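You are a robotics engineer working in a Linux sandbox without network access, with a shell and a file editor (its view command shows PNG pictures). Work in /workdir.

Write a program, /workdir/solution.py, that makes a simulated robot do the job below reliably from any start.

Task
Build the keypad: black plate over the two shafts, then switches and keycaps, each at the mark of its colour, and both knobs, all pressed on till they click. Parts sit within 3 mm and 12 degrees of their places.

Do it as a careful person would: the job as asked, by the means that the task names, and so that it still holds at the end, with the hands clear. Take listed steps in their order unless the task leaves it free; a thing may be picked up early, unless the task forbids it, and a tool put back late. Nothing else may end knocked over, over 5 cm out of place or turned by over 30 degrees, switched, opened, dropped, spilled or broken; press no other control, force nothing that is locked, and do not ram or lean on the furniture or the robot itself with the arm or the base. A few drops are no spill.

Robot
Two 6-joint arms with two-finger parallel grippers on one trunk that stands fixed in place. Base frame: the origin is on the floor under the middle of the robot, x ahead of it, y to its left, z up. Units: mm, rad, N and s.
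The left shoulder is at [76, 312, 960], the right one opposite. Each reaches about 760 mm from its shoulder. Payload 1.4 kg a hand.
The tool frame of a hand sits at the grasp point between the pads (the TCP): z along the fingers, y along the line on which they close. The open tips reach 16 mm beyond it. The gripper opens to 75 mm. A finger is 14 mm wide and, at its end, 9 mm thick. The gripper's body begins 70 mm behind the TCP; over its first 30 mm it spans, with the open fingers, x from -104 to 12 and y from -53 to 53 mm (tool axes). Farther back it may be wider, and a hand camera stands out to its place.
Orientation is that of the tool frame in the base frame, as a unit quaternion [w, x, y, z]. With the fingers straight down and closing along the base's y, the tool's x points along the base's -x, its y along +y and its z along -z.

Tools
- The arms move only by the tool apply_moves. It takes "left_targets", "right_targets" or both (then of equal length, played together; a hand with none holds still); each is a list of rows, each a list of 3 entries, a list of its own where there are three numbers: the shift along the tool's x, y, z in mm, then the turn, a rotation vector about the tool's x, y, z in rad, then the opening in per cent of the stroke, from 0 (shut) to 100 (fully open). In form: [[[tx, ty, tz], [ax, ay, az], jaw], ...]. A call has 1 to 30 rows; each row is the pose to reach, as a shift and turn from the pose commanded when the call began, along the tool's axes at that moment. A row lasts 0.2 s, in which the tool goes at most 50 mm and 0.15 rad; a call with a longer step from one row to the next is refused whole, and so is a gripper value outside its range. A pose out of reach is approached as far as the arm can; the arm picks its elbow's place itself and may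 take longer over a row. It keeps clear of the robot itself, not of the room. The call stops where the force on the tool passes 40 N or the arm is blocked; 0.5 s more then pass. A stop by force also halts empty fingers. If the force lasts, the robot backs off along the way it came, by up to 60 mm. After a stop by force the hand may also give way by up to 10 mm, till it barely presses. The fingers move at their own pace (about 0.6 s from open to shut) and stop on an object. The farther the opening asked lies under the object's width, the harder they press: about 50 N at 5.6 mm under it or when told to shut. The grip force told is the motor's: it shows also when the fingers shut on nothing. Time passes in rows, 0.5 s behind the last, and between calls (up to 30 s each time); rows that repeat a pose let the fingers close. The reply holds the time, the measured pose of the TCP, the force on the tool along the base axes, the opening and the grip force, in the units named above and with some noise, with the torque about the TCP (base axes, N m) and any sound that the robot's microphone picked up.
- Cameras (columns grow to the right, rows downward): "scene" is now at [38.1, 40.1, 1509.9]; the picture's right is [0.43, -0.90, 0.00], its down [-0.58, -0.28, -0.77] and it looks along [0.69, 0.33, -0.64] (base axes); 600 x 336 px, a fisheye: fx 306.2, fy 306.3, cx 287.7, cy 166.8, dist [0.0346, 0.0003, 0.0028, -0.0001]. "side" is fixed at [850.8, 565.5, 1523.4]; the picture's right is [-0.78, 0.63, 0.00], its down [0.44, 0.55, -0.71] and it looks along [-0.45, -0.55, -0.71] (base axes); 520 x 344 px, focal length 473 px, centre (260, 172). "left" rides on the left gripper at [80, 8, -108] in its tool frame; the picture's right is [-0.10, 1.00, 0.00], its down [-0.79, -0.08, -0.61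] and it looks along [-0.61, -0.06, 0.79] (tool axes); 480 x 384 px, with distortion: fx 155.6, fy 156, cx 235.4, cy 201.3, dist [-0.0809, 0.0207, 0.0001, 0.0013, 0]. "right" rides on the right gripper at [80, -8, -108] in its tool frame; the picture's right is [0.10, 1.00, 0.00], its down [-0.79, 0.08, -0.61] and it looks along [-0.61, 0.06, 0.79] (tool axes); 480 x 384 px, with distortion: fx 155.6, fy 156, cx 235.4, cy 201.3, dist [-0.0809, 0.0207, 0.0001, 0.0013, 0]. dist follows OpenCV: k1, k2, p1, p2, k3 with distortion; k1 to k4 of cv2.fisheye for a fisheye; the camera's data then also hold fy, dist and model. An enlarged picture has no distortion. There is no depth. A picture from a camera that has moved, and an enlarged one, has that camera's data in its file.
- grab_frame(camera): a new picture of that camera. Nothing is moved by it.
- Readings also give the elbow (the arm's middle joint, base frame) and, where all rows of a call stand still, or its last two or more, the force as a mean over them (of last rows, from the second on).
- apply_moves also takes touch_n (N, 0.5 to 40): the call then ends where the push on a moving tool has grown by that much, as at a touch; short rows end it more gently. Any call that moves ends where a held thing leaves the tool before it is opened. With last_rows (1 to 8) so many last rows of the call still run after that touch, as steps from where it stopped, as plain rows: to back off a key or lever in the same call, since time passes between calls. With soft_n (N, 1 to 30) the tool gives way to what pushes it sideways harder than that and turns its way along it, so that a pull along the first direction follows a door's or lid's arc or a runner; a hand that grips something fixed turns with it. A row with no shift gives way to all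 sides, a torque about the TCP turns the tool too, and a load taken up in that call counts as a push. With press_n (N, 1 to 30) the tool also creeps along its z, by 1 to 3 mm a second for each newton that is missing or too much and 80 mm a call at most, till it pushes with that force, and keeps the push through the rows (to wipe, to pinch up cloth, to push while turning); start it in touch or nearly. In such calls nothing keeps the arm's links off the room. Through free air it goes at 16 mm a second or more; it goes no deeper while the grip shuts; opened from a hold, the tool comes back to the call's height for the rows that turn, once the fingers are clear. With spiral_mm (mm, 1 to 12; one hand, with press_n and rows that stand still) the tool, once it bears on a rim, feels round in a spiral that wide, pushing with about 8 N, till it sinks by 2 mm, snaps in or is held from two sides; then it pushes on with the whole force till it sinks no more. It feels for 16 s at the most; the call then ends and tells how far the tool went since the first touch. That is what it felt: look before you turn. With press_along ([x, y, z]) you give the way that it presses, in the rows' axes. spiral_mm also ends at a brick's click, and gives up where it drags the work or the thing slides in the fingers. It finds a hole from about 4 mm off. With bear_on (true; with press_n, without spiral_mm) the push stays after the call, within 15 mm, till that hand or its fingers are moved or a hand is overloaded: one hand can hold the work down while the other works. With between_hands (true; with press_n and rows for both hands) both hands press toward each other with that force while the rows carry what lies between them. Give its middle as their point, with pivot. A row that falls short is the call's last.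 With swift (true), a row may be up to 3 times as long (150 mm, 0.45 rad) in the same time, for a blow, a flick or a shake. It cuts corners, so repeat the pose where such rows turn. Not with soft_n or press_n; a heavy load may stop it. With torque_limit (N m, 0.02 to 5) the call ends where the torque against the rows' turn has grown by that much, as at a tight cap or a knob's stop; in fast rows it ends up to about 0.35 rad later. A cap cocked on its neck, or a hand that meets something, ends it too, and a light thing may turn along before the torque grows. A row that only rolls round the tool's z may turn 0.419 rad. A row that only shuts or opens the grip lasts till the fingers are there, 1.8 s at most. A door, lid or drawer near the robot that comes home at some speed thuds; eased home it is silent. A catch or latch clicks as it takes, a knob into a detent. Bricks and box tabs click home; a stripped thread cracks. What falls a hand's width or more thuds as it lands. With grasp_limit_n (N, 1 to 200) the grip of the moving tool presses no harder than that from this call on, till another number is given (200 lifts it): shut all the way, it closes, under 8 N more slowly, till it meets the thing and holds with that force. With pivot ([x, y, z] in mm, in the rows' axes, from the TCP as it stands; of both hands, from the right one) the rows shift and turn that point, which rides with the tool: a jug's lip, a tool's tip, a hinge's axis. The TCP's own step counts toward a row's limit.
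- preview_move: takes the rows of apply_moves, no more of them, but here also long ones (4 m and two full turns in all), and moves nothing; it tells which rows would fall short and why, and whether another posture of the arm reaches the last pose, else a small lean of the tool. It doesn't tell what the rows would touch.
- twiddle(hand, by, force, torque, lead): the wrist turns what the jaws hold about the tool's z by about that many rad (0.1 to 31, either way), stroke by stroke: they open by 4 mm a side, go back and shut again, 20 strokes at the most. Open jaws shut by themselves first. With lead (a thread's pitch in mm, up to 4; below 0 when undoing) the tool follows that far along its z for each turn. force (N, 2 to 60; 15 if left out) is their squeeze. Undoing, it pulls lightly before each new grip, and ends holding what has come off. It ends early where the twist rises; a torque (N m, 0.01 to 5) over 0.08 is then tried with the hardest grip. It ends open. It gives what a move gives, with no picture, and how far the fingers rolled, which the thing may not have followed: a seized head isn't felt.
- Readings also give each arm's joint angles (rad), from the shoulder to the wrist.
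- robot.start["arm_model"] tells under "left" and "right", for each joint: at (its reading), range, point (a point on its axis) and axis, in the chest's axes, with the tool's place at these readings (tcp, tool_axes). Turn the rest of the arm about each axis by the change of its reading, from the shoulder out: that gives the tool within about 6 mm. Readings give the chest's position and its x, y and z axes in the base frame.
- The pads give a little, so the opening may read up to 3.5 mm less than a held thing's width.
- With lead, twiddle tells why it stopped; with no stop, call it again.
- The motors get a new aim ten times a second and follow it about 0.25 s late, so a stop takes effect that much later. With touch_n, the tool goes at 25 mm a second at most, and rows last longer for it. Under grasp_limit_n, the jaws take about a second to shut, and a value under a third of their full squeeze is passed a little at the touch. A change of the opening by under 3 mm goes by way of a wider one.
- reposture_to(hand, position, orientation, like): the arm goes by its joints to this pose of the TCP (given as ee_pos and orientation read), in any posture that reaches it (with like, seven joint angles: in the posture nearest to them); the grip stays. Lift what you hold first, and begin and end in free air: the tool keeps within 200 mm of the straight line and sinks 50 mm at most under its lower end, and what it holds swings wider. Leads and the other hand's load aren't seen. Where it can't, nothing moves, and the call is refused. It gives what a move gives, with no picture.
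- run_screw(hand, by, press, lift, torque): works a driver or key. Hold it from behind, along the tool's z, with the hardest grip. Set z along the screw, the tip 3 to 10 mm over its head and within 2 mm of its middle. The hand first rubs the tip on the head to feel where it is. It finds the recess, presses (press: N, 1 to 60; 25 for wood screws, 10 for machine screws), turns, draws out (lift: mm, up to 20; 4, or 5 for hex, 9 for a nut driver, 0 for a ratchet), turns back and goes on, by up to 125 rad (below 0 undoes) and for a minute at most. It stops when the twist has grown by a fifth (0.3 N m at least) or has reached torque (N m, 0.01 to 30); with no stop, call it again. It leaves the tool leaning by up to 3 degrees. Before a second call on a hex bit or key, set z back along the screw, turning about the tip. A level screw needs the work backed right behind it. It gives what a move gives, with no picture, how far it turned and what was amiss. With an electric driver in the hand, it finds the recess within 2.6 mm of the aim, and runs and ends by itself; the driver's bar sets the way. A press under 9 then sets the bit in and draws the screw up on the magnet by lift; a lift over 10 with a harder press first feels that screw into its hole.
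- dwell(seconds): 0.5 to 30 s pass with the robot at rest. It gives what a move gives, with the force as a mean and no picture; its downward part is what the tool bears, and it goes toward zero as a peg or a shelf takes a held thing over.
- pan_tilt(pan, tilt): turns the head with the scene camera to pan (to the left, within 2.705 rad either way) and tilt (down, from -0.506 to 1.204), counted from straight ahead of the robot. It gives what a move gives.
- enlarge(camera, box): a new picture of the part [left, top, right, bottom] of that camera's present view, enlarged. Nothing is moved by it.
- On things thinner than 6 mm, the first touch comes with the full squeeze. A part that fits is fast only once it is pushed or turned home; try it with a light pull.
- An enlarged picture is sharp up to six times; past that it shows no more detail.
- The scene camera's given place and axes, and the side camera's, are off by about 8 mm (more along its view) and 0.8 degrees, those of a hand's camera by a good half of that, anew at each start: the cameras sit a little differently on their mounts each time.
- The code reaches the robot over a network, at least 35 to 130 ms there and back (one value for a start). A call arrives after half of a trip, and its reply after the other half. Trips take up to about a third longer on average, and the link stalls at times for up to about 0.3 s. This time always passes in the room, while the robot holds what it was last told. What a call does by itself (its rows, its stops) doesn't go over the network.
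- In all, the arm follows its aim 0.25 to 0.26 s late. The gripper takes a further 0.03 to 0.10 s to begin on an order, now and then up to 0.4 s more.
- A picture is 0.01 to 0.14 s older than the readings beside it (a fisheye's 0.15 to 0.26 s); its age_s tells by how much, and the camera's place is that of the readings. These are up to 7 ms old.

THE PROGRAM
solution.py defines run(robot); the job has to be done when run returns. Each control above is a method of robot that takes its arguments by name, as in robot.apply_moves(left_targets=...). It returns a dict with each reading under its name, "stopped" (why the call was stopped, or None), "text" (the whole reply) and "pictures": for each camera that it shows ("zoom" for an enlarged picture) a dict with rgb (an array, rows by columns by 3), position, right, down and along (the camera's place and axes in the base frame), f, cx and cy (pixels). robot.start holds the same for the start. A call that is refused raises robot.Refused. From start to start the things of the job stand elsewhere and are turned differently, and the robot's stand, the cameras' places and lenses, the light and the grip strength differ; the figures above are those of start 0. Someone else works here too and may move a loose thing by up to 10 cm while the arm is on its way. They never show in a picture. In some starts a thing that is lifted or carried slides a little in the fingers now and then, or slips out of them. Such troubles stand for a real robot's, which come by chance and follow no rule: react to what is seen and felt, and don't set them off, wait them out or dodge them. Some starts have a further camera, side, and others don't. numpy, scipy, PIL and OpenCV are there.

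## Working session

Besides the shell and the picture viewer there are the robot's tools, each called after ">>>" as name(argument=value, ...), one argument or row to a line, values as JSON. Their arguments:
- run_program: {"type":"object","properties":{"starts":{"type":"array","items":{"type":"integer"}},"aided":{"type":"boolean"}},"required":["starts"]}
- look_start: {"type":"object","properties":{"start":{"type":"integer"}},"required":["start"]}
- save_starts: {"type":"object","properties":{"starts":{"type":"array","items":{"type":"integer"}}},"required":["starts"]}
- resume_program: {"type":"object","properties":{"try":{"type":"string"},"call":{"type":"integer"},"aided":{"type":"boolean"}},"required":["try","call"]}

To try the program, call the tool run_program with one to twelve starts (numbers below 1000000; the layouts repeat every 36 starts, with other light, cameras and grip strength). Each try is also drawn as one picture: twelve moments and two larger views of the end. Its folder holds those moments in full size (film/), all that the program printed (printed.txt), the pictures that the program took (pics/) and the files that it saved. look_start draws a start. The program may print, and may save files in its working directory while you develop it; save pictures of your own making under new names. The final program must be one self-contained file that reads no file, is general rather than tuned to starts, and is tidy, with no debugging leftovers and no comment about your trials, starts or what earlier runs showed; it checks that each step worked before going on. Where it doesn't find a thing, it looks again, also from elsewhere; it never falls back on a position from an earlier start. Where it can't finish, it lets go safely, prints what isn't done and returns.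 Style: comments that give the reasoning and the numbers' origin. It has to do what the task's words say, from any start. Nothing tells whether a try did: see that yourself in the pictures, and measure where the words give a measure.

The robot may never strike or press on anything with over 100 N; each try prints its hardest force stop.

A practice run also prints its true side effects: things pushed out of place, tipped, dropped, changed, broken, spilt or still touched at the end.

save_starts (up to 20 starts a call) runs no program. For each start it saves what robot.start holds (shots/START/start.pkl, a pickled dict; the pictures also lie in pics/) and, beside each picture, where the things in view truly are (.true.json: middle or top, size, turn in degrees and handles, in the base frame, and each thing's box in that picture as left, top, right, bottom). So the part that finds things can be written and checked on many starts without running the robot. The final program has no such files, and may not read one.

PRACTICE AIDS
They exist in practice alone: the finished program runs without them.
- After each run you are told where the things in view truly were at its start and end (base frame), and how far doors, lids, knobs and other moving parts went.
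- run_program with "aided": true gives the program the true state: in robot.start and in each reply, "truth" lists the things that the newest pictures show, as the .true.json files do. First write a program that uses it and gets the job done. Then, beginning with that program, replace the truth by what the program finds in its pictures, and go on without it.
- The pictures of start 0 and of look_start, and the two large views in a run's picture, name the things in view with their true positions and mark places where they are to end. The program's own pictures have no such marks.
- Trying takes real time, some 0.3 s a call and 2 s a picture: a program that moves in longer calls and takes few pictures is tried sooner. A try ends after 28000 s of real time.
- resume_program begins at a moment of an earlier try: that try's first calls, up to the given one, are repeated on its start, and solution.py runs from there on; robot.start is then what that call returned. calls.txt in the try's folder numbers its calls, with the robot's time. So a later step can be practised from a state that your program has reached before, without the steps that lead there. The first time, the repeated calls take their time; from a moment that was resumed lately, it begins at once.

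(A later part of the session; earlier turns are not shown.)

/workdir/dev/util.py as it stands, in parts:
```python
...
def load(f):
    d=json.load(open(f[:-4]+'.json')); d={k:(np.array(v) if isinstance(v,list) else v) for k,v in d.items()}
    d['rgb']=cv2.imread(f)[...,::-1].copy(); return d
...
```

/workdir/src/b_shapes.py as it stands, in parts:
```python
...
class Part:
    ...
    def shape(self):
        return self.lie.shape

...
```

View /tmp/ends.png

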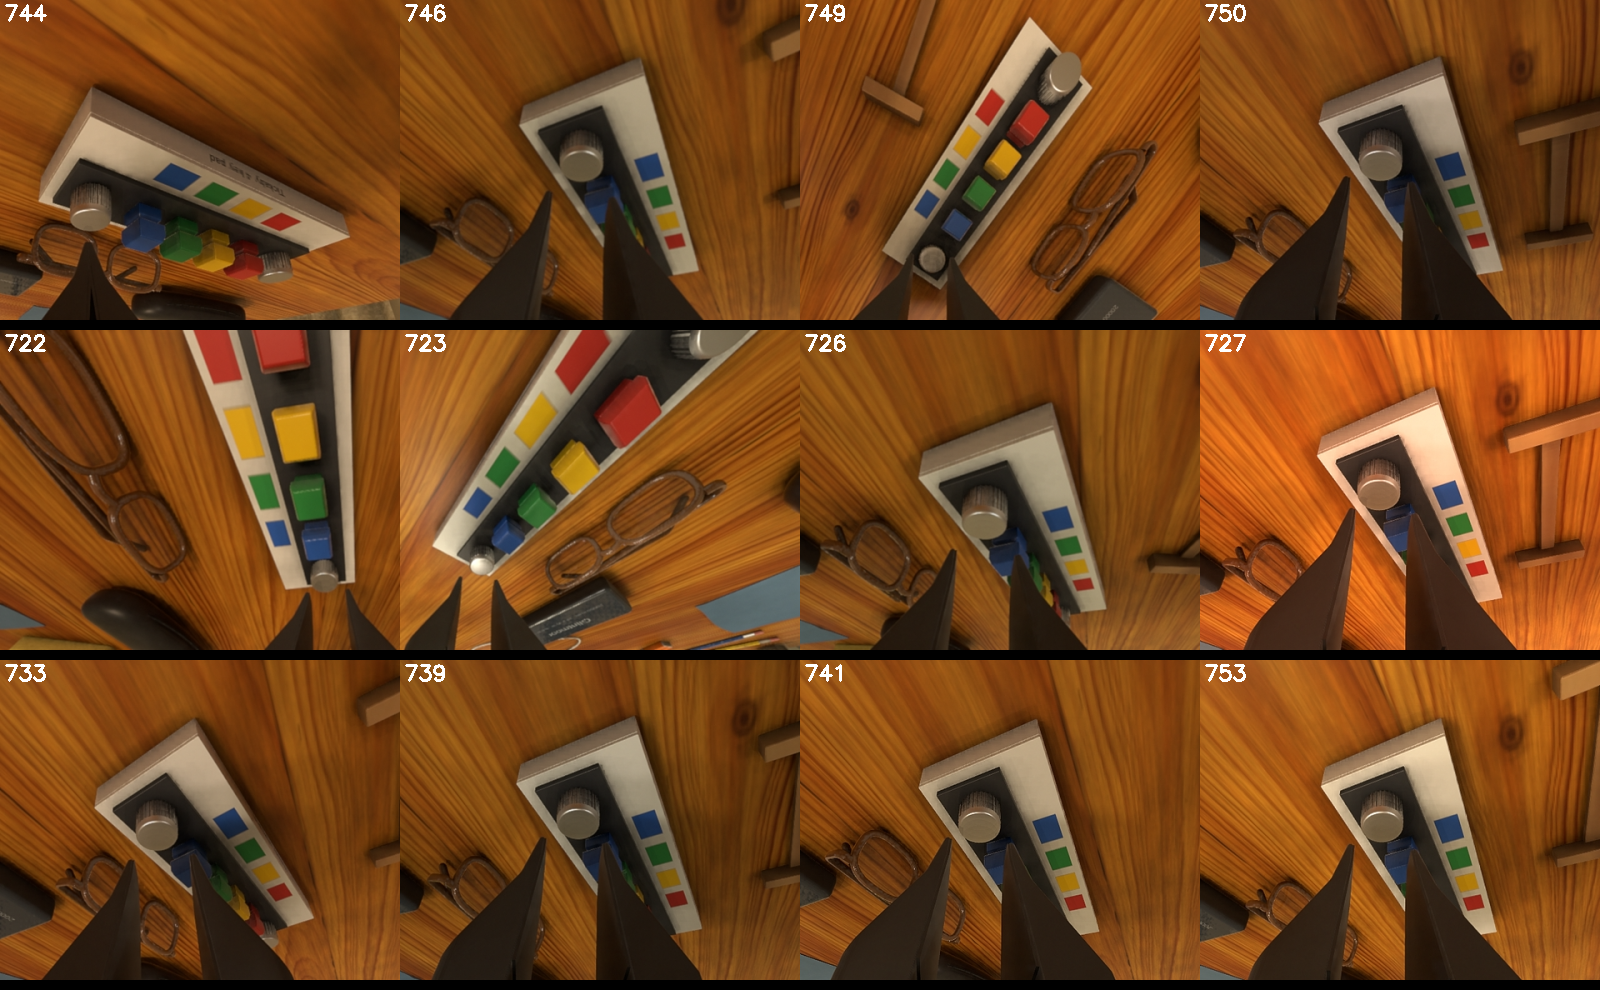

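```bash
cd /workdir; cat > dev/measure.py <<'E'
import numpy as np, sys
# rows: case(x,y,turn), plate, 4 switches, 4 caps (x,y,turn), 2 knobs (x,y)
def check(name, case, plate, sw, caps, knobs):
    a=np.radians(case[2]); ex=np.array([np.cos(a),np.sin(a)]); ey=np.array([-ex[1],ex[0]])
    o=np.array(case[:2])+7*ey
    d=[np.linalg.norm(np.array(plate[:2])-o)]; t=[abs((plate[2]-case[2]+90)%180-90)]
    for row in (sw,caps):
        for p,x in zip(row,(-42,-14,14,42)):
            d.append(np.linalg.norm(np.array(p[:2])-o-x*ex)); t.append(abs((p[2]-case[2]+45)%90-45))
    for k in knobs: d.append(min(np.linalg.norm(np.array(k)-o-x*ex) for x in (-76,76)))
    print(name, 'worst %.1f mm, %.0f deg'%(max(d),max(t)))
def S(xy,ts): return [(*p,t) for p,t in zip(xy,ts)]
def run(n,case,plate,xy,ts,tc,kn): check(n,case,plate,S(xy,ts),S(xy,tc),kn)
run(744,(577,38,-86),(584,38,-86),[(581,80),(583,52),(585,24),(587,-4)],[-86,-86,94,-86],[-175,4,4,-177],[(579,114),(589,-38)])
run(746,(516,-64,-138),(520,-69,-138),[(551,-41),(531,-60),(510,-79),(489,-97)],[132,-138,-48,-138],[-48,131,-138,-48],[(464,-120),(577,-18)])
run(749,(434,-152,-140),(438,-157,-140),[(470,-130),(449,-148),(428,-167),(406,-185)],[-50,-139,41,-140],[131,-50,-140,-139],[(496,-108),(380,-207)])
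run(750,(419,-71,-134),(424,-76,-134),[(454,-46),(434,-66),(415,-86),(395,-106)],[137,-44,-134,136],[136,-43,136,47],[(477,-21),(371,-130)])
run(722,(310,396,103),(303,395,-77),[(312,354),(306,381),(300,409),(294,436)],[12,103,102,103],[-77,13,-77,102],[(320,321),(287,469)])
run(723,(427,67,-87),(434,67,-87),[(431,109),(433,81),(434,53),(436,25)],[-177,4,4,-87],[-87,-88,3,93],[(438,-9),(429,143)])
run(726,(510,69,-82),(517,70,-82),[(511,112),(515,84),(519,56),(523,28)],[8,-171,-171,-171],[-82,-171,-171,98],[(506,145),(527,-5)])
run(727,(490,49,-86),(497,49,-87),[(494,91),(496,63),(498,35),(500,7)],[94,-86,-176,-176],[-177,4,4,-87],[(492,125),(502,-27)])
run(733,(335,414,-82),(342,415,98),[(336,456),(340,429),(344,401),(347,373)],[-172,-83,98,8],[97,-173,96,8],[(352,339),(332,490)])
run(739,(534,-37,-129),(539,-41,-129),[(566,-8),(548,-30),(531,-52),(513,-74)],[-39,52,51,142],[-128,142,-38,-128],[(492,-101),(587,18)])
run(741,(473,10,-137),(478,4,-137),[(509,33),(488,14),(468,-5),(447,-24)],[-47,133,-47,43],[-46,133,-46,-48],[(422,-47),(533,56)])
run(753,(446,-8,-92),(453,-8,-92),[(455,34),(454,6),(453,-22),(452,-50)],[-2,178,-92,-2],[87,88,88,-92],[(450,-84),(456,68)])
E
python3 dev/measure.py; cp solution.py /tmp/solution_036.py
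```

```text
744 worst 0.7 mm, 1 deg
746 worst 0.9 mm, 1 deg
749 worst 0.9 mm, 1 deg
750 worst 0.9 mm, 1 deg
722 worst 1.1 mm, 1 deg
723 worst 1.0 mm, 1 deg
726 worst 0.6 mm, 1 deg
727 worst 0.7 mm, 1 deg
733 worst 0.9 mm, 2 deg
739 worst 0.8 mm, 1 deg
741 worst 0.9 mm, 1 deg
753 worst 0.6 mm, 1 deg
```

>>> run_program(
  starts=[756,757,760,761,764,765,766,767,768,770,771,772],
  aided=false,
)

```text
start 756: the program ran to its end; ended at 703 s after 465 calls; force stops 0; side effects: none; picture: runs/037_start756/film.png
truly, at the start (base frame, mm): keypad case middle [586.0, 129.0, 778.0], turned -88.0 degrees; black switch plate middle [435.0, 64.0, 774.0], turned -98.0 degrees; red key switch middle [487.0, 219.0, 771.0], turned 105.0 degrees; yellow key switch middle [516.0, 176.0, 771.0], turned -143.0 degrees; green key switch middle [442.0, 195.0, 771.0], turned -37.0 degrees; blue key switch middle [519.0, 290.0, 771.0], turned 125.0 degrees; red keycap middle [439.0, -148.0, 765.0], turned 131.0 degrees; yellow keycap middle [503.0, 18.0, 765.0], turned 168.0 degrees; green keycap middle [540.0, -179.0, 765.0], turned -52.0 degrees; blue keycap middle [536.0, -30.0, 765.0], turned -82.0 degrees; silver knob middle [605.0, -14.0, 768.0], turned -108.0 degrees; silver knob middle [494.0, -64.0, 768.0], turned -87.0 degrees; plate rest middle [435.0, 64.0, 766.0], turned -98.0 degrees; folded glasses middle [678.0, 120.0, 781.0], turned -86.0 degrees
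truly, at the end (base frame, mm): keypad case middle [586.0, 129.0, 778.0], turned -88.0 degrees; black switch plate middle [593.0, 129.0, 782.0], turned -88.0 degrees; red key switch middle [592.0, 171.0, 788.0], turned 92.0 degrees; yellow key switch middle [592.0, 143.0, 788.0], turned -178.0 degrees; green key switch middle [593.0, 115.0, 788.0], turned -88.0 degrees; blue key switch middle [594.0, 87.0, 788.0], turned 92.0 degrees; red keycap middle [592.0, 171.0, 800.0], turned -179.0 degrees; yellow keycap middle [592.0, 143.0, 800.0], turned -179.0 degrees; green keycap middle [593.0, 115.0, 800.0], turned 0.0 degrees; blue keycap middle [594.0, 87.0, 800.0], turned -90.0 degrees; silver knob middle [595.0, 53.0, 793.0], turned -136.0 degrees; silver knob middle [590.0, 205.0, 793.0], turned -109.0 degrees
The keypad is built.

start 757: the program ran to its end; ended at 696 s after 472 calls; force stops 0; side effects: none; picture: runs/037_start757/film.png
truly, at the start (base frame, mm): keypad case middle [470.0, -64.0, 778.0], turned -131.0 degrees; black switch plate middle [448.0, 55.0, 774.0], turned -129.0 degrees; red key switch middle [540.0, 65.0, 771.0], turned -162.0 degrees; yellow key switch middle [597.0, 131.0, 771.0], turned -68.0 degrees; green key switch middle [537.0, 175.0, 771.0], turned -45.0 degrees; blue key switch middle [601.0, 69.0, 771.0], turned -141.0 degrees; red keycap middle [315.0, 16.0, 765.0], turned 43.0 degrees; yellow keycap middle [371.0, -148.0, 765.0], turned 127.0 degrees; green keycap middle [345.0, -15.0, 765.0], turned -4.0 degrees; blue keycap middle [264.0, -163.0, 765.0], turned 39.0 degrees; silver knob middle [400.0, -196.0, 768.0], turned 61.0 degrees; silver knob middle [383.0, -265.0, 768.0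], turned -55.0 degrees; plate rest middle [448.0, 55.0, 766.0], turned -129.0 degrees; green stylus middle [60.0, -555.0, 830.0], turned -135.0 degrees; round holder middle [60.0, -555.0, 780.0], turned -135.0 degrees; left ctrl key middle [395.0, -716.0, 771.0], slid to -0.0 (shut 0.0, open 1.0)
truly, at the end (base frame, mm): keypad case middle [470.0, -64.0, 778.0], turned -131.0 degrees; black switch plate middle [475.0, -69.0, 782.0], turned -131.0 degrees; red key switch middle [502.0, -37.0, 788.0], turned 139.0 degrees; yellow key switch middle [484.0, -58.0, 788.0], turned -129.0 degrees; green key switch middle [466.0, -79.0, 788.0], turned -131.0 degrees; blue key switch middle [447.0, -100.0, 788.0], turned -131.0 degrees; red keycap middle [502.0, -37.0, 800.0], turned -40.0 degrees; yellow keycap middle [484.0, -58.0, 800.0], turned 50.0 degrees; green keycap middle [466.0, -79.0, 800.0], turned 49.0 degrees; blue keycap middle [447.0, -100.0, 800.0], turned -41.0 degrees; silver knob middle [425.0, -126.0, 793.0], turned -11.0 degrees; silver knob middle [525.0, -11.0, 793.0], turned -36.0 degrees; green stylus middle [60.0, -555.0, 830.0], turned -135.0 degrees; round holder middle [60.0, -555.0, 780.0], turned -135.0 degrees; trackpad middle [268.0, -771.0, 768.0], slid to -0.0 (shut 0.0, open 1.0); space bar middle [331.0, -793.0, 771.0], slid to -0.0 (shut 0.0, open 1.0)
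truly, parts that move: left ctrl key slides from 0 (shut) to 1 (open) mm: -0 at the start, -0 to -0 on the way, -0 at the end; trackpad slides from 0 (shut) to 1 (open) mm: -0 at the start, -0 to -0 on the way, -0 at the end; space bar slides from 0 (shut) to 1 (open) mm: -0 at the start, -0 to -0 on the way, -0 at the end; left alt key slides from 0 (shut) to 1 (open) mm: -0 at the start, -0 to -0 on the way, -0 at the end
The keypad is built.

start 760: the program ran to its end; ended at 700 s after 481 calls; force stops 0; side effects: none; picture: runs/037_start760/film.png
truly, at the start (base frame, mm): keypad case middle [434.0, 49.0, 778.0], turned -96.0 degrees; black switch plate middle [297.0, 69.0, 774.0], turned -83.0 degrees; red key switch middle [376.0, 185.0, 771.0], turned 116.0 degrees; yellow key switch middle [399.0, 253.0, 771.0], turned -11.0 degrees; green key switch middle [303.0, 224.0, 771.0], turned -61.0 degrees; blue key switch middle [349.0, 250.0, 771.0], turned -86.0 degrees; red keycap middle [271.0, -53.0, 765.0], turned -70.0 degrees; yellow keycap middle [374.0, -85.0, 765.0], turned -99.0 degrees; green keycap middle [345.0, -166.0, 765.0], turned -159.0 degrees; blue keycap middle [519.0, -189.0, 765.0], turned -27.0 degrees; silver knob middle [394.0, -151.0, 768.0], turned -132.0 degrees; silver knob middle [506.0, -89.0, 768.0], turned -124.0 degrees; plate rest middle [297.0, 69.0, 766.0], turned -83.0 degrees; folded glasses middle [528.0, 70.0, 781.0], turned -86.0 degrees; glasses case middle [580.0, 250.0, 780.0], turned -80.0 degrees; power bank middle [615.0, -30.0, 772.0], turned -90.0 degrees
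truly, at the end (base frame, mm): keypad case middle [461.0, 99.0, 778.0], turned -89.0 degrees; black switch plate middle [468.0, 99.0, 782.0], turned -88.0 degrees; red key switch middle [467.0, 141.0, 788.0], turned 91.0 degrees; yellow key switch middle [468.0, 113.0, 788.0], turned -179.0 degrees; green key switch middle [469.0, 85.0, 788.0], turned -178.0 degrees; blue key switch middle [469.0, 57.0, 788.0], turned -89.0 degrees; red keycap middle [467.0, 141.0, 800.0], turned 91.0 degrees; yellow keycap middle [468.0, 113.0, 800.0], turned -88.0 degrees; green keycap middle [469.0, 85.0, 800.0], turned -179.0 degrees; blue keycap middle [469.0, 57.0, 800.0], turned 91.0 degrees; silver knob middle [466.0, 175.0, 793.0], turned 2.0 degrees; silver knob middle [470.0, 23.0, 793.0], turned 2.0 degrees; green stylus middle [485.0, -650.0, 830.0], turned -90.0 degrees; round holder middle [485.0, -650.0, 780.0], turned -90.0 degrees
The keypad is built.

start 761: the program ran to its end; ended at 677 s after 460 calls; force stops 0; side effects: none; picture: runs/037_start761/film.png
truly, at the start (base frame, mm): keypad case middle [496.0, -26.0, 778.0], turned -134.0 degrees; black switch plate middle [378.0, 35.0, 774.0], turned -127.0 degrees; red key switch middle [513.0, 118.0, 771.0], turned -2.0 degrees; yellow key switch middle [585.0, 118.0, 771.0], turned 38.0 degrees; green key switch middle [446.0, 138.0, 771.0], turned 164.0 degrees; blue key switch middle [527.0, 165.0, 771.0], turned -155.0 degrees; red keycap middle [303.0, -112.0, 765.0], turned -51.0 degrees; yellow keycap middle [359.0, -79.0, 765.0], turned 120.0 degrees; green keycap middle [267.0, -181.0, 765.0], turned -112.0 degrees; blue keycap middle [370.0, -148.0, 765.0],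 turned 154.0 degrees; silver knob middle [397.0, -110.0, 768.0], turned -141.0 degrees; silver knob middle [419.0, -241.0, 768.0], turned -60.0 degrees; plate rest middle [378.0, 35.0, 766.0], turned -127.0 degrees; folded glasses middle [564.0, -112.0, 781.0], turned -131.0 degrees; power bank middle [555.0, -244.0, 772.0], turned -135.0 degrees; charging cord middle [500.0, -381.0, 762.0]
truly, at the end (base frame, mm): keypad case middle [496.0, -26.0, 778.0], turned -134.0 degrees; black switch plate middle [501.0, -30.0, 782.0], turned -134.0 degrees; red key switch middle [530.0, 0.0, 788.0], turned 46.0 degrees; yellow key switch middle [511.0, -20.0, 788.0], turned 46.0 degrees; green key switch middle [492.0, -41.0, 788.0], turned -134.0 degrees; blue key switch middle [472.0, -61.0, 788.0], turned 136.0 degrees; red keycap middle [530.0, 0.0, 800.0], turned -134.0 degrees; yellow keycap middle [511.0, -20.0, 800.0], turned 136.0 degrees; green keycap middle [492.0, -41.0, 800.0], turned -133.0 degrees; blue keycap middle [472.0, -61.0, 800.0], turned -134.0 degrees; silver knob middle [554.0, 25.0, 793.0], turned -1.0 degrees; silver knob middle [449.0, -85.0, 793.0], turned 35.0 degrees; green stylus middle [25.0, -590.0, 830.0], turned -135.0 degrees; round holder middle [25.0, -590.0, 780.0], turned -135.0 degrees; trackpad middle [233.0, -806.0, 768.0], slid to -0.0 (shut 0.0, open 1.0); left ctrl key middle [360.0, -751.0, 771.0], slid to -0.0 (shut 0.0, open 1.0)
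truly, parts that move: trackpad slides from 0 (shut) to 1 (open) mm: -0 at the start, -0 to -0 on the way, -0 at the end; space bar slides from 0 (shut) to 1 (open) mm: -0 at the start, -0 to -0 on the way, -0 at the end; left ctrl key slides from 0 (shut) to 1 (open) mm: -0 at the start, -0 to -0 on the way, -0 at the end
The keypad is built.

start 764: the program ran to its end; ended at 630 s after 446 calls; force stops 0; side effects: none; picture: runs/037_start764/film.png
truly, at the start (base frame, mm): keypad case middle [453.0, -76.0, 778.0], turned -137.0 degrees; black switch plate middle [400.0, -11.0, 774.0], turned -142.0 degrees; red key switch middle [519.0, 45.0, 771.0], turned 58.0 degrees; yellow key switch middle [542.0, 193.0, 771.0], turned -121.0 degrees; green key switch middle [593.0, 138.0, 771.0], turned -163.0 degrees; blue key switch middle [459.0, 145.0, 771.0], turned 87.0 degrees; red keycap middle [272.0, -111.0, 765.0], turned 49.0 degrees; yellow keycap middle [314.0, -104.0, 765.0], turned -53.0 degrees; green keycap middle [210.0, -125.0, 765.0], turned -103.0 degrees; blue keycap middle [307.0, -233.0, 765.0], turned -173.0 degrees; silver knob middle [451.0, -208.0, 768.0], turned 101.0 degrees; silver knob middle [360.0, -200.0, 768.0], turned -144.0 degrees; plate rest middle [400.0, -11.0, 766.0], turned -142.0 degrees; folded glasses middle [564.0, -112.0, 781.0], turned -131.0 degrees; power bank middle [555.0, -244.0, 772.0], turned -135.0 degrees; charging cord middle [500.0, -381.0, 762.0]
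truly, at the end (base frame, mm): keypad case middle [453.0, -76.0, 778.0], turned -137.0 degrees; black switch plate middle [458.0, -81.0, 782.0], turned -137.0 degrees; red key switch middle [488.0, -52.0, 788.0], turned 43.0 degrees; yellow key switch middle [468.0, -71.0, 788.0], turned 132.0 degrees; green key switch middle [448.0, -91.0, 788.0], turned 134.0 degrees; blue key switch middle [427.0, -110.0, 788.0], turned 43.0 degrees; red keycap middle [488.0, -52.0, 800.0], turned -48.0 degrees; yellow keycap middle [468.0, -71.0, 800.0], turned -137.0 degrees; green keycap middle [448.0, -91.0, 800.0], turned -47.0 degrees; blue keycap middle [427.0, -110.0, 800.0], turned -137.0 degrees; silver knob middle [402.0, -133.0, 793.0], turned 24.0 degrees; silver knob middle [513.0, -29.0, 793.0], turned -135.0 degrees; green stylus middle [25.0, -590.0, 830.0], turned -135.0 degrees; round holder middle [25.0, -590.0, 780.0], turned -135.0 degrees; trackpad middle [233.0, -806.0, 768.0], slid to -0.0 (shut 0.0, open 1.0); left ctrl key middle [360.0, -751.0, 771.0], slid to -0.0 (shut 0.0, open 1.0)
truly, parts that move: trackpad slides from 0 (shut) to 1 (open) mm: -0 at the start, -0 to -0 on the way, -0 at the end; space bar slides from 0 (shut) to 1 (open) mm: -0 at the start, -0 to -0 on the way, -0 at the end; fn key slides from 0 (shut) to 1 (open) mm: -0 at the start, -0 to -0 on the way, -0 at the end; left ctrl key slides from 0 (shut) to 1 (open) mm: -0 at the start, -0 to -0 on the way, -0 at the end
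The keypad is built.

start 765: the program ran to its end; ended at 738 s after 471 calls; force stops 0; side effects: none; picture: runs/037_start765/film.png
truly, at the start (base frame, mm): keypad case middle [394.0, -66.0, 778.0], turned -141.0 degrees; black switch plate middle [295.0, 26.0, 774.0], turned -139.0 degrees; red key switch middle [551.0, 84.0, 771.0], turned -86.0 degrees; yellow key switch middle [495.0, 106.0, 771.0], turned 47.0 degrees; green key switch middle [497.0, 162.0, 771.0], turned 32.0 degrees; blue key switch middle [518.0, 133.0, 771.0], turned 154.0 degrees; red keycap middle [209.0, -70.0, 765.0], turned 33.0 degrees; yellow keycap middle [291.0, -215.0, 765.0], turned -9.0 degrees; green keycap middle [216.0, -241.0, 765.0], turned -154.0 degrees; blue keycap middle [196.0, -196.0, 765.0], turned -115.0 degrees; silver knob middle [401.0, -203.0, 768.0], turned -98.0 degrees; silver knob middle [305.0, -291.0, 768.0], turned -44.0 degrees; folded glasses middle [494.0, -112.0, 781.0], turned -131.0 degrees; power bank middle [484.0, -244.0, 772.0], turned -135.0 degrees; plate rest middle [295.0, 26.0, 766.0], turned -139.0 degrees; charging cord middle [429.0, -381.0, 762.0]
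truly, at the end (base frame, mm): keypad case middle [394.0, -66.0, 778.0], turned -141.0 degrees; black switch plate middle [399.0, -72.0, 782.0], turned -141.0 degrees; red key switch middle [431.0, -45.0, 788.0], turned -140.0 degrees; yellow key switch middle [409.0, -63.0, 788.0], turned 39.0 degrees; green key switch middle [388.0, -81.0, 788.0], turned 130.0 degrees; blue key switch middle [366.0, -98.0, 788.0], turned -51.0 degrees; red keycap middle [431.0, -45.0, 800.0], turned -140.0 degrees; yellow keycap middle [409.0, -63.0, 800.0], turned 39.0 degrees; green keycap middle [388.0, -81.0, 800.0], turned -141.0 degrees; blue keycap middle [366.0, -98.0, 800.0], turned -51.0 degrees; silver knob middle [340.0, -120.0, 793.0], turned -93.0 degrees; silver knob middle [457.0, -23.0, 793.0], turned -47.0 degrees; green stylus middle [-46.0, -590.0, 830.0], turned -135.0 degrees; round holder middle [-46.0, -590.0, 780.0], turned -135.0 degrees; left ctrl key middle [289.0, -751.0, 771.0], slid to -0.0 (shut 0.0, open 1.0); trackpad middle [162.0, -806.0, 768.0], slid to -0.0 (shut 0.0, open 1.0)
truly, parts that move: left ctrl key slides from 0 (shut) to 1 (open) mm: -0 at the start, -0 to -0 on the way, -0 at the end; trackpad slides from 0 (shut) to 1 (open) mm: -0 at the start, -0 to -0 on the way, -0 at the end
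The keypad is built.

start 766: the program ran to its end; ended at 817 s after 535 calls; force stops 0; side effects: none; picture: runs/037_start766/film.png
truly, at the start (base frame, mm): keypad case middle [502.0, -76.0, 778.0], turned 42.0 degrees; black switch plate middle [415.0, 9.0, 774.0], turned -133.0 degrees; red key switch middle [617.0, 5.0, 771.0], turned -45.0 degrees; yellow key switch middle [682.0, 38.0, 771.0], turned -142.0 degrees; green key switch middle [586.0, 93.0, 771.0], turned 87.0 degrees; blue key switch middle [528.0, 160.0, 771.0], turned -119.0 degrees; red keycap middle [329.0, -77.0, 765.0], turned 171.0 degrees; yellow keycap middle [364.0, -193.0, 765.0], turned 4.0 degrees; green keycap middle [307.0, -268.0, 765.0], turned -105.0 degrees; blue keycap middle [299.0, -213.0, 765.0], turned 43.0 degrees; silver knob middle [432.0, -233.0, 768.0], turned 156.0 degrees; silver knob middle [441.0, -286.0, 768.0], turned -48.0 degrees; plate rest middle [415.0, 9.0, 766.0], turned -133.0 degrees; folded glasses middle [600.0, -147.0, 781.0], turned -131.0 degrees; power bank middle [590.0, -279.0, 772.0], turned -135.0 degrees; charging cord middle [535.0, -416.0, 762.0]
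truly, at the end (base frame, mm): keypad case middle [502.0, -76.0, 778.0], turned 42.0 degrees; black switch plate middle [497.0, -71.0, 782.0], turned -137.0 degrees; red key switch middle [466.0, -99.0, 788.0], turned 43.0 degrees; yellow key switch middle [487.0, -80.0, 788.0], turned -137.0 degrees; green key switch middle [507.0, -61.0, 788.0], turned 43.0 degrees; blue key switch middle [528.0, -42.0, 788.0], turned 133.0 degrees; red keycap middle [466.0, -99.0, 800.0], turned -138.0 degrees; yellow keycap middle [487.0, -80.0, 800.0], turned 43.0 degrees; green keycap middle [507.0, -61.0, 800.0], turned -48.0 degrees; blue keycap middle [528.0, -42.0, 800.0], turned 132.0 degrees; silver knob middle [441.0, -122.0, 793.0], turned -41.0 degrees; silver knob middle [553.0, -19.0, 793.0], turned 103.0 degrees; green stylus middle [60.0, -626.0, 830.0], turned -135.0 degrees; round holder middle [60.0, -626.0, 780.0], turned -135.0 degrees; trackpad middle [268.0, -842.0, 768.0], slid to -0.0 (shut 0.0, open 1.0); left ctrl key middle [395.0, -787.0, 771.0], slid to -0.0 (shut 0.0, open 1.0)
truly, parts that move: left ctrl key slides from 0 (shut) to 1 (open) mm: -0 at the start, -0 to -0 on the way, -0 at the end; fn key slides from 0 (shut) to 1 (open) mm: -0 at the start, -0 to -0 on the way, -0 at the end; trackpad slides from 0 (shut) to 1 (open) mm: -0 at the start, -0 to -0 on the way, -0 at the end
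The keypad is built.

start 767: the program ran to its end; ended at 843 s after 529 calls; force stops 0; side effects: none; picture: runs/037_start767/film.png
truly, at the start (base frame, mm): keypad case middle [503.0, -99.0, 778.0], turned -141.0 degrees; black switch plate middle [355.0, -67.0, 774.0], turned -146.0 degrees; red key switch middle [589.0, 1.0, 771.0], turned 145.0 degrees; yellow key switch middle [477.0, 40.0, 771.0], turned 113.0 degrees; green key switch middle [586.0, 57.0, 771.0], turned -31.0 degrees; blue key switch middle [530.0, 130.0, 771.0], turned -97.0 degrees; red keycap middle [252.0, -137.0, 765.0], turned -3.0 degrees; yellow keycap middle [456.0, -271.0, 765.0], turned -76.0 degrees; green keycap middle [195.0, -242.0, 765.0], turned -28.0 degrees; blue keycap middle [388.0, -241.0, 765.0], turned 46.0 degrees; silver knob middle [352.0, -181.0, 768.0], turned -161.0 degrees; silver knob middle [439.0, -316.0, 768.0], turned -54.0 degrees; plate rest middle [355.0, -67.0, 766.0], turned -146.0 degrees; folded glasses middle [564.0, -182.0, 781.0], turned -131.0 degrees; power bank middle [555.0, -315.0, 772.0], turned -135.0 degrees; charging cord middle [500.0, -451.0, 762.0]
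truly, at the end (base frame, mm): keypad case middle [503.0, -99.0, 778.0], turned -141.0 degrees; black switch plate middle [508.0, -105.0, 782.0], turned -141.0 degrees; red key switch middle [540.0, -78.0, 788.0], turned 129.0 degrees; yellow key switch middle [518.0, -96.0, 788.0], turned 128.0 degrees; green key switch middle [497.0, -113.0, 788.0], turned -52.0 degrees; blue key switch middle [475.0, -131.0, 788.0], turned -141.0 degrees; red keycap middle [540.0, -78.0, 800.0], turned -51.0 degrees; yellow keycap middle [518.0, -96.0, 800.0], turned 39.0 degrees; green keycap middle [497.0, -113.0, 800.0], turned -52.0 degrees; blue keycap middle [475.0, -131.0, 800.0], turned 128.0 degrees; silver knob middle [567.0, -57.0, 793.0], turned -68.0 degrees; silver knob middle [448.0, -152.0, 793.0], turned -46.0 degrees; green stylus middle [25.0, -661.0, 830.0], turned -135.0 degrees; round holder middle [25.0, -661.0, 780.0], turned -135.0 degrees; trackpad middle [233.0, -877.0, 768.0], slid to -0.0 (shut 0.0, open 1.0); left ctrl key middle [360.0, -822.0, 771.0], slid to -0.0 (shut 0.0, open 1.0)
truly, parts that move: trackpad slides from 0 (shut) to 1 (open) mm: -0 at the start, -0 to -0 on the way, -0 at the end; left ctrl key slides from 0 (shut) to 1 (open) mm: -0 at the start, -0 to -0 on the way, -0 at the end
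The keypad is built.

start 768: the program ran to its end; ended at 891 s after 550 calls; force stops 0; side effects: none; picture: runs/037_start768/film.png
truly, at the start (base frame, mm): keypad case middle [485.0, -55.0, 778.0], turned -144.0 degrees; black switch plate middle [399.0, 23.0, 774.0], turned -129.0 degrees; red key switch middle [641.0, -2.0, 771.0], turned -100.0 degrees; yellow key switch middle [545.0, 99.0, 771.0], turned 160.0 degrees; green key switch middle [386.0, 98.0, 771.0], turned 79.0 degrees; blue key switch middle [497.0, 202.0, 771.0], turned 2.0 degrees; red keycap middle [315.0, -100.0, 765.0], turned -158.0 degrees; yellow keycap middle [367.0, -159.0, 765.0], turned -16.0 degrees; green keycap middle [205.0, -97.0, 765.0], turned 162.0 degrees; blue keycap middle [437.0, -227.0, 765.0], turned -84.0 degrees; silver knob middle [297.0, -143.0, 768.0], turned -25.0 degrees; silver knob middle [225.0, -186.0, 768.0], turned -154.0 degrees; plate rest middle [399.0, 23.0, 766.0], turned -129.0 degrees; folded glasses middle [564.0, -112.0, 781.0], turned -131.0 degrees; power bank middle [555.0, -244.0, 772.0], turned -135.0 degrees; charging cord middle [500.0, -381.0, 762.0]
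truly, at the end (base frame, mm): keypad case middle [482.0, -53.0, 778.0], turned -143.0 degrees; black switch plate middle [486.0, -58.0, 782.0], turned -143.0 degrees; red key switch middle [520.0, -33.0, 788.0], turned 36.0 degrees; yellow key switch middle [497.0, -50.0, 788.0], turned 127.0 degrees; green key switch middle [475.0, -67.0, 788.0], turned 37.0 degrees; blue key switch middle [453.0, -83.0, 788.0], turned 36.0 degrees; red keycap middle [520.0, -33.0, 800.0], turned -145.0 degrees; yellow keycap middle [497.0, -50.0, 800.0], turned 37.0 degrees; green keycap middle [475.0, -67.0, 800.0], turned 127.0 degrees; blue keycap middle [453.0, -83.0, 800.0], turned -53.0 degrees; silver knob middle [425.0, -104.0, 793.0], turned 46.0 degrees; silver knob middle [547.0, -13.0, 793.0], turned 144.0 degrees; green stylus middle [25.0, -590.0, 830.0], turned -135.0 degrees; round holder middle [25.0, -590.0, 780.0], turned -135.0 degrees; trackpad middle [233.0, -806.0, 768.0], slid to -0.0 (shut 0.0, open 1.0); left ctrl key middle [360.0, -751.0, 771.0], slid to -0.0 (shut 0.0, open 1.0)
truly, parts that move: trackpad slides from 0 (shut) to 1 (open) mm: -0 at the start, -0 to -0 on the way, -0 at the end; fn key slides from 0 (shut) to 1 (open) mm: -0 at the start, -0 to -0 on the way, -0 at the end; left ctrl key slides from 0 (shut) to 1 (open) mm: -0 at the start, -0 to -0 on the way, -0 at the end
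The keypad is built.

start 770: the program ran to its end; ended at 967 s after 570 calls; force stops 0; side effects: none; picture: runs/037_start770/film.png
truly, at the start (base frame, mm): keypad case middle [542.0, -72.0, 778.0], turned -134.0 degrees; black switch plate middle [483.0, 11.0, 774.0], turned -116.0 degrees; red key switch middle [602.0, 117.0, 771.0], turned -126.0 degrees; yellow key switch middle [704.0, 115.0, 771.0], turned 88.0 degrees; green key switch middle [561.0, 127.0, 771.0], turned -144.0 degrees; blue key switch middle [590.0, 198.0, 771.0], turned -147.0 degrees; red keycap middle [321.0, -60.0, 765.0], turned 120.0 degrees; yellow keycap middle [407.0, -126.0, 765.0], turned 86.0 degrees; green keycap middle [349.0, -216.0, 765.0], turned -133.0 degrees; blue keycap middle [292.0, -127.0, 765.0], turned -158.0 degrees; silver knob middle [420.0, -210.0, 768.0], turned -56.0 degrees; silver knob middle [278.0, -180.0, 768.0], turned -2.0 degrees; plate rest middle [483.0, 11.0, 766.0], turned -116.0 degrees; folded glasses middle [635.0, -112.0, 781.0], turned -131.0 degrees; power bank middle [626.0, -244.0, 772.0], turned -135.0 degrees; charging cord middle [571.0, -381.0, 762.0]
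truly, at the end (base frame, mm): keypad case middle [542.0, -72.0, 778.0], turned -134.0 degrees; black switch plate middle [547.0, -77.0, 782.0], turned -134.0 degrees; red key switch middle [576.0, -46.0, 788.0], turned -134.0 degrees; yellow key switch middle [557.0, -67.0, 788.0], turned 46.0 degrees; green key switch middle [537.0, -87.0, 788.0], turned 136.0 degrees; blue key switch middle [518.0, -107.0, 788.0], turned 136.0 degrees; red keycap middle [576.0, -46.0, 800.0], turned 138.0 degrees; yellow keycap middle [557.0, -67.0, 800.0], turned 136.0 degrees; green keycap middle [537.0, -87.0, 800.0], turned -45.0 degrees; blue keycap middle [518.0, -107.0, 800.0], turned 136.0 degrees; silver knob middle [494.0, -131.0, 793.0], turned -40.0 degrees; silver knob middle [600.0, -22.0, 793.0], turned -36.0 degrees; green stylus middle [96.0, -590.0, 830.0], turned -135.0 degrees; round holder middle [96.0, -590.0, 780.0], turned -135.0 degrees; trackpad middle [304.0, -806.0, 768.0], slid to -0.0 (shut 0.0, open 1.0); space bar middle [366.0, -828.0, 771.0], slid to -0.0 (shut 0.0, open 1.0)
truly, parts that move: trackpad slides from 0 (shut) to 1 (open) mm: -0 at the start, -0 to -0 on the way, -0 at the end; left alt key slides from 0 (shut) to 1 (open) mm: -0 at the start, -0 to -0 on the way, -0 at the end; space bar slides from 0 (shut) to 1 (open) mm: -0 at the start, -0 to -0 on the way, -0 at the end
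The keypad is built.

start 771: the program ran to its end; ended at 610 s after 430 calls; force stops 0; side effects: none; picture: runs/037_start771/film.png
truly, at the start (base frame, mm): keypad case middle [429.0, -182.0, 778.0], turned -137.0 degrees; black switch plate middle [366.0, -105.0, 774.0], turned -143.0 degrees; red key switch middle [511.0, -69.0, 771.0], turned -178.0 degrees; yellow key switch middle [453.0, -19.0, 771.0], turned 53.0 degrees; green key switch middle [363.0, 6.0, 771.0], turned -176.0 degrees; blue key switch middle [510.0, 97.0, 771.0], turned -113.0 degrees; red keycap middle [269.0, -259.0, 765.0], turned -163.0 degrees; yellow keycap middle [272.0, -102.0, 765.0], turned -99.0 degrees; green keycap middle [230.0, -180.0, 765.0], turned 168.0 degrees; blue keycap middle [239.0, -406.0, 765.0], turned 83.0 degrees; silver knob middle [323.0, -274.0, 768.0], turned 119.0 degrees; silver knob middle [368.0, -406.0, 768.0], turned 66.0 degrees; power bank middle [520.0, -350.0, 772.0], turned -135.0 degrees; plate rest middle [366.0, -105.0, 766.0], turned -143.0 degrees; charging cord middle [465.0, -487.0, 762.0]; folded glasses middle [529.0, -218.0, 781.0], turned -131.0 degrees
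truly, at the end (base frame, mm): keypad case middle [429.0, -181.0, 778.0], turned -137.0 degrees; black switch plate middle [434.0, -187.0, 782.0], turned -137.0 degrees; red key switch middle [465.0, -158.0, 788.0], turned -137.0 degrees; yellow key switch middle [444.0, -177.0, 788.0], turned 133.0 degrees; green key switch middle [423.0, -196.0, 788.0], turned -137.0 degrees; blue key switch middle [403.0, -215.0, 788.0], turned -48.0 degrees; red keycap middle [465.0, -158.0, 800.0], turned 133.0 degrees; yellow keycap middle [444.0, -177.0, 800.0], turned -138.0 degrees; green keycap middle [423.0, -196.0, 800.0], turned 134.0 degrees; blue keycap middle [403.0, -215.0, 800.0], turned -137.0 degrees; silver knob middle [489.0, -135.0, 793.0], turned 133.0 degrees; silver knob middle [378.0, -238.0, 793.0], turned 77.0 degrees; green stylus middle [-10.0, -697.0, 830.0], turned -135.0 degrees; round holder middle [-10.0, -697.0, 780.0], turned -135.0 degrees; left ctrl key middle [325.0, -857.0, 771.0], slid to -0.0 (shut 0.0, open 1.0); trackpad middle [198.0, -913.0, 768.0], slid to -0.0 (shut 0.0, open 1.0)
truly, parts that move: left ctrl key slides from 0 (shut) to 1 (open) mm: -0 at the start, -0 to -0 on the way, -0 at the end; trackpad slides from 0 (shut) to 1 (open) mm: -0 at the start, -0 to -0 on the way, -0 at the end
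The keypad is built.

start 772: the program ran to its end; ended at 777 s after 497 calls; force stops 0; side effects: none; picture: runs/037_start772/film.png
truly, at the start (base frame, mm): keypad case middle [496.0, -114.0, 778.0], turned -133.0 degrees; black switch plate middle [375.0, -2.0, 774.0], turned -136.0 degrees; red key switch middle [476.0, -15.0, 771.0], turned -94.0 degrees; yellow key switch middle [634.0, -4.0, 771.0], turned 66.0 degrees; green key switch middle [561.0, 40.0, 771.0], turned -81.0 degrees; blue key switch middle [511.0, 14.0, 771.0], turned 55.0 degrees; red keycap middle [338.0, -119.0, 765.0], turned -172.0 degrees; yellow keycap middle [365.0, -172.0, 765.0], turned -11.0 degrees; green keycap middle [311.0, -256.0, 765.0], turned 37.0 degrees; blue keycap middle [321.0, -341.0, 765.0], turned 176.0 degrees; silver knob middle [474.0, -242.0, 768.0], turned -149.0 degrees; silver knob middle [386.0, -244.0, 768.0], turned 5.0 degrees; power bank middle [555.0, -315.0, 772.0], turned -135.0 degrees; folded glasses middle [564.0, -182.0, 781.0], turned -131.0 degrees; plate rest middle [375.0, -2.0, 766.0], turned -136.0 degrees; charging cord middle [500.0, -451.0, 762.0]
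truly, at the end (base frame, mm): keypad case middle [496.0, -114.0, 778.0], turned -134.0 degrees; black switch plate middle [501.0, -118.0, 782.0], turned -134.0 degrees; red key switch middle [530.0, -88.0, 788.0], turned -43.0 degrees; yellow key switch middle [511.0, -108.0, 788.0], turned 45.0 degrees; green key switch middle [491.0, -129.0, 788.0], turned -133.0 degrees; blue key switch middle [472.0, -149.0, 788.0], turned 46.0 degrees; red keycap middle [530.0, -88.0, 800.0], turned -133.0 degrees; yellow keycap middle [511.0, -108.0, 800.0], turned 47.0 degrees; green keycap middle [491.0, -129.0, 800.0], turned 136.0 degrees; blue keycap middle [472.0, -149.0, 800.0], turned -44.0 degrees; silver knob middle [449.0, -174.0, 793.0], turned 138.0 degrees; silver knob middle [553.0, -63.0, 793.0], turned -58.0 degrees; green stylus middle [25.0, -661.0, 830.0], turned -135.0 degrees; round holder middle [25.0, -661.0, 780.0], turned -135.0 degrees; trackpad middle [233.0, -877.0, 768.0], slid to -0.0 (shut 0.0, open 1.0); left ctrl key middle [360.0, -822.0, 771.0], slid to -0.0 (shut 0.0, open 1.0)
truly, parts that move: trackpad slides from 0 (shut) to 1 (open) mm: -0 at the start, -0 to -0 on the way, -0 at the end; left shift key slides from 0 (shut) to 1 (open) mm: -0 at the start, -0 to -0 on the way, -0 at the end; left ctrl key slides from 0 (shut) to 1 (open) mm: -0 at the start, -0 to -0 on the way, -0 at the end
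Setback: the left arm's views of the case do not agree.
Setback: the yellow keycap was lost from sight.
The keypad is built.
```

View /workdir/runs/037_start760/film.png

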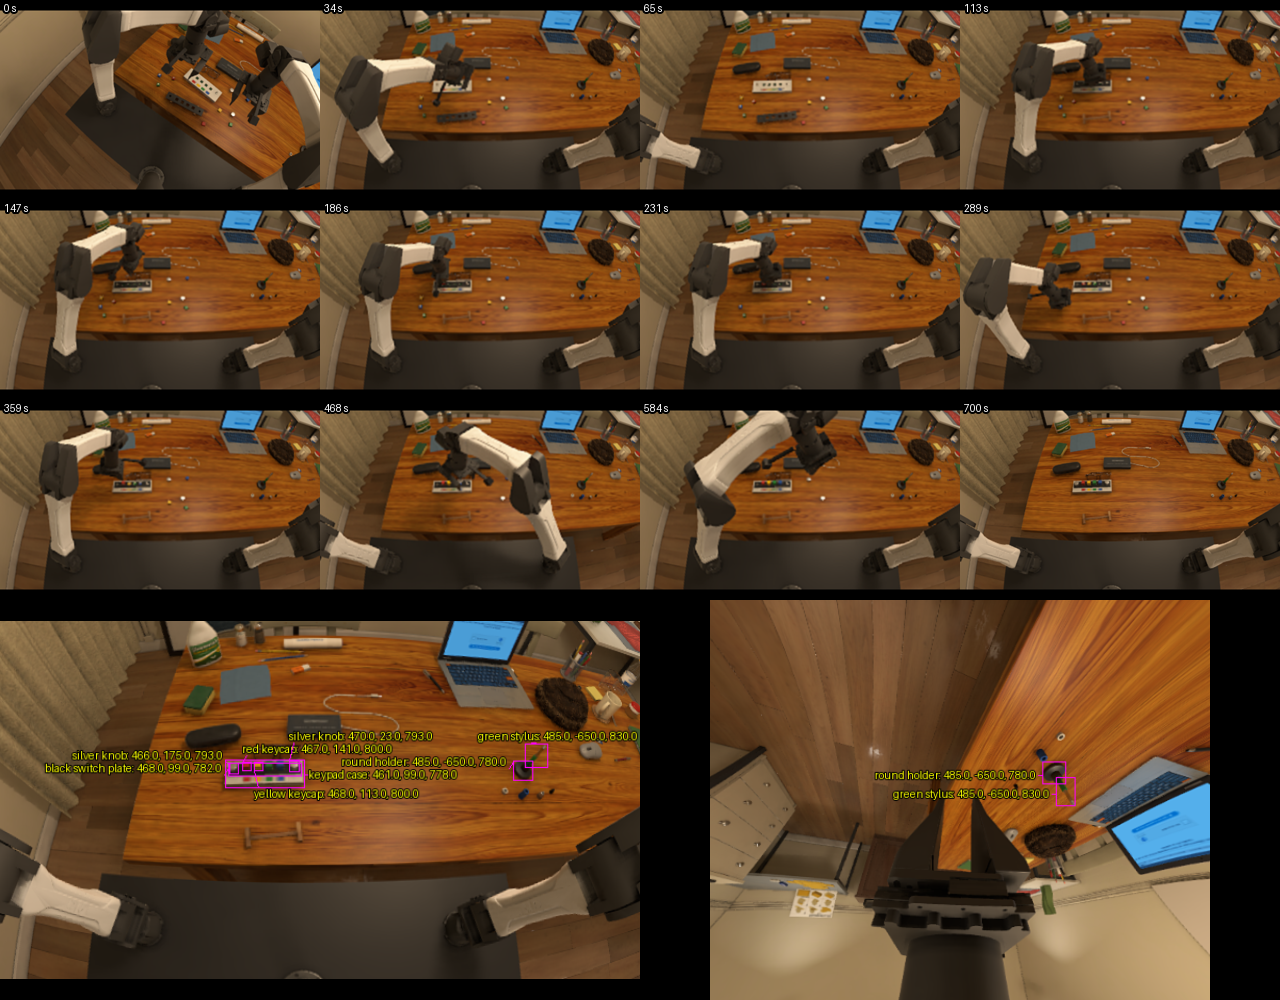

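```bash
cd /workdir; head -50 runs/037_start760/calls.txt | tr '\n' ';'; echo; ls runs/037_start760/pics | grep png | head -50 | tr '\n' ' '; ls runs/037_start760/film; cat runs/037_start760/pics/$(ls runs/037_start760/pics | grep json | head -1)
```

```text
1 2.1 s apply_moves;2 7.6 s apply_moves;3 9.8 s apply_moves;4 15.3 s apply_moves;5 16.8 s pan_tilt;6 16.9 s enlarge;7 17.0 s enlarge;8 17.1 s enlarge;9 17.2 s enlarge;10 17.3 s enlarge;11 17.4 s enlarge;12 27.1 s apply_moves;13 29.5 s apply_moves;14 29.6 s enlarge;15 29.8 s enlarge;16 30.7 s enlarge;17 31.3 s enlarge;18 33.6 s apply_moves;19 33.7 s enlarge;20 38.0 s apply_moves;21 38.1 s enlarge;22 45.1 s apply_moves;23 45.2 s enlarge;24 50.7 s apply_moves;25 50.8 s enlarge;26 54.6 s apply_moves;27 54.7 s enlarge;28 58.3 s apply_moves;29 64.6 s apply_moves;30 65.7 s pan_tilt;31 65.7 s enlarge;32 65.8 s enlarge;33 65.9 s enlarge;34 66.0 s enlarge;35 66.1 s enlarge;36 66.2 s enlarge;37 87.7 s apply_moves;38 88.6 s apply_moves;39 91.0 s apply_moves;40 91.1 s enlarge;41 93.6 s apply_moves;42 93.7 s enlarge;43 95.7 s apply_moves;44 95.8 s enlarge;45 97.5 s apply_moves;46 99.2 s apply_moves;47 101.2 s apply_moves;48 102.2 s apply_moves;49 102.3 s enlarge;50 104.0 s apply_moves;
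000_left.png 000_right.png 000_scene.png 000_side.png 008_zoom.png 009_zoom.png 010_zoom.png 011_zoom.png 012_zoom.png 013_zoom.png 017_zoom.png 018_zoom.png 019_zoom.png 020_zoom.png 023_zoom.png 025_zoom.png 028_zoom.png 031_zoom.png 033_zoom.png 039_zoom.png 040_zoom.png 041_zoom.png 042_zoom.png 043_zoom.png 044_zoom.png 049_zoom.png 052_zoom.png 054_zoom.png 060_zoom.png 062_zoom.png 063_zoom.png 066_zoom.png 068_zoom.png 070_zoom.png 072_zoom.png 075_zoom.png 076_zoom.png 078_zoom.png 080_zoom.png 082_zoom.png 085_zoom.png 086_zoom.png 088_zoom.png 090_zoom.png 092_zoom.png 095_zoom.png 097_zoom.png 100_zoom.png 108_zoom.png 109_zoom.png 00_0s.png
01_34s.png
02_65s.png
03_113s.png
04_147s.png
05_186s.png
06_231s.png
07_289s.png
08_359s.png
09_468s.png
10_584s.png
11_700s.png
{"position": [223.7, 145.8, 1088.6], "right": [0.1002, 0.995, 0.0041], "down": [0.7846, -0.0815, 0.6146], "along": [0.6118, -0.0583, -0.7888], "f": 155.6, "cx": 235.4, "cy": 201.3, "fy": 156.0, "dist": [-0.0809, 0.0207, 0.0001, 0.0013, 0], "model": "radial", "age_s": 0.043}
```

```bash
cd /workdir; python3 - <<'E'
import json,cv2,numpy as np
d='runs/037_start760/pics/'
def outline(x,y,t):
    a=np.radians(t);ex=np.array([np.cos(a),np.sin(a),0]);ey=np.array([-ex[1],ex[0],0])
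    return np.array([np.array([x,y,780])+i*98*ex+j*33*ey for i,j in((-1,-1),(1,-1),(1,1),(-1,1))])
ims=[]
for n in ['000_side','008_zoom','009_zoom','011_zoom','012_zoom','017_zoom','018_zoom','039_zoom','040_zoom']:
    im=cv2.imread(d+n+'.png');c=json.load(open(d+n+'.json'))
    for o,col in((outline(434,49,-96),(255,255,0)),(outline(461,99,-89),(255,0,255))):
        q=(o-c['position'])@np.array([c['right'],c['down'],c['along']]).T
        p=q[:,:2]/q[:,2:]*c['f']+(c['cx'],c['cy'])
        cv2.polylines(im,[p.astype(np.int32)],True,col,1)
    h,w=im.shape[:2];k=min(520/w,344/h);im=cv2.resize(im,None,fx=k,fy=k,interpolation=cv2.INTER_AREA)
    b=np.zeros((344,520,3),np.uint8);b[:im.shape[0],:im.shape[1]]=im;cv2.putText(b,n,(4,20),0,0.7,(255,255,255),2);ims.append(b)
cv2.imwrite('/tmp/m760.png',np.vstack([np.hstack(ims[i:i+3]) for i in(0,3,6)]))
E
```

```text
(no output)
```

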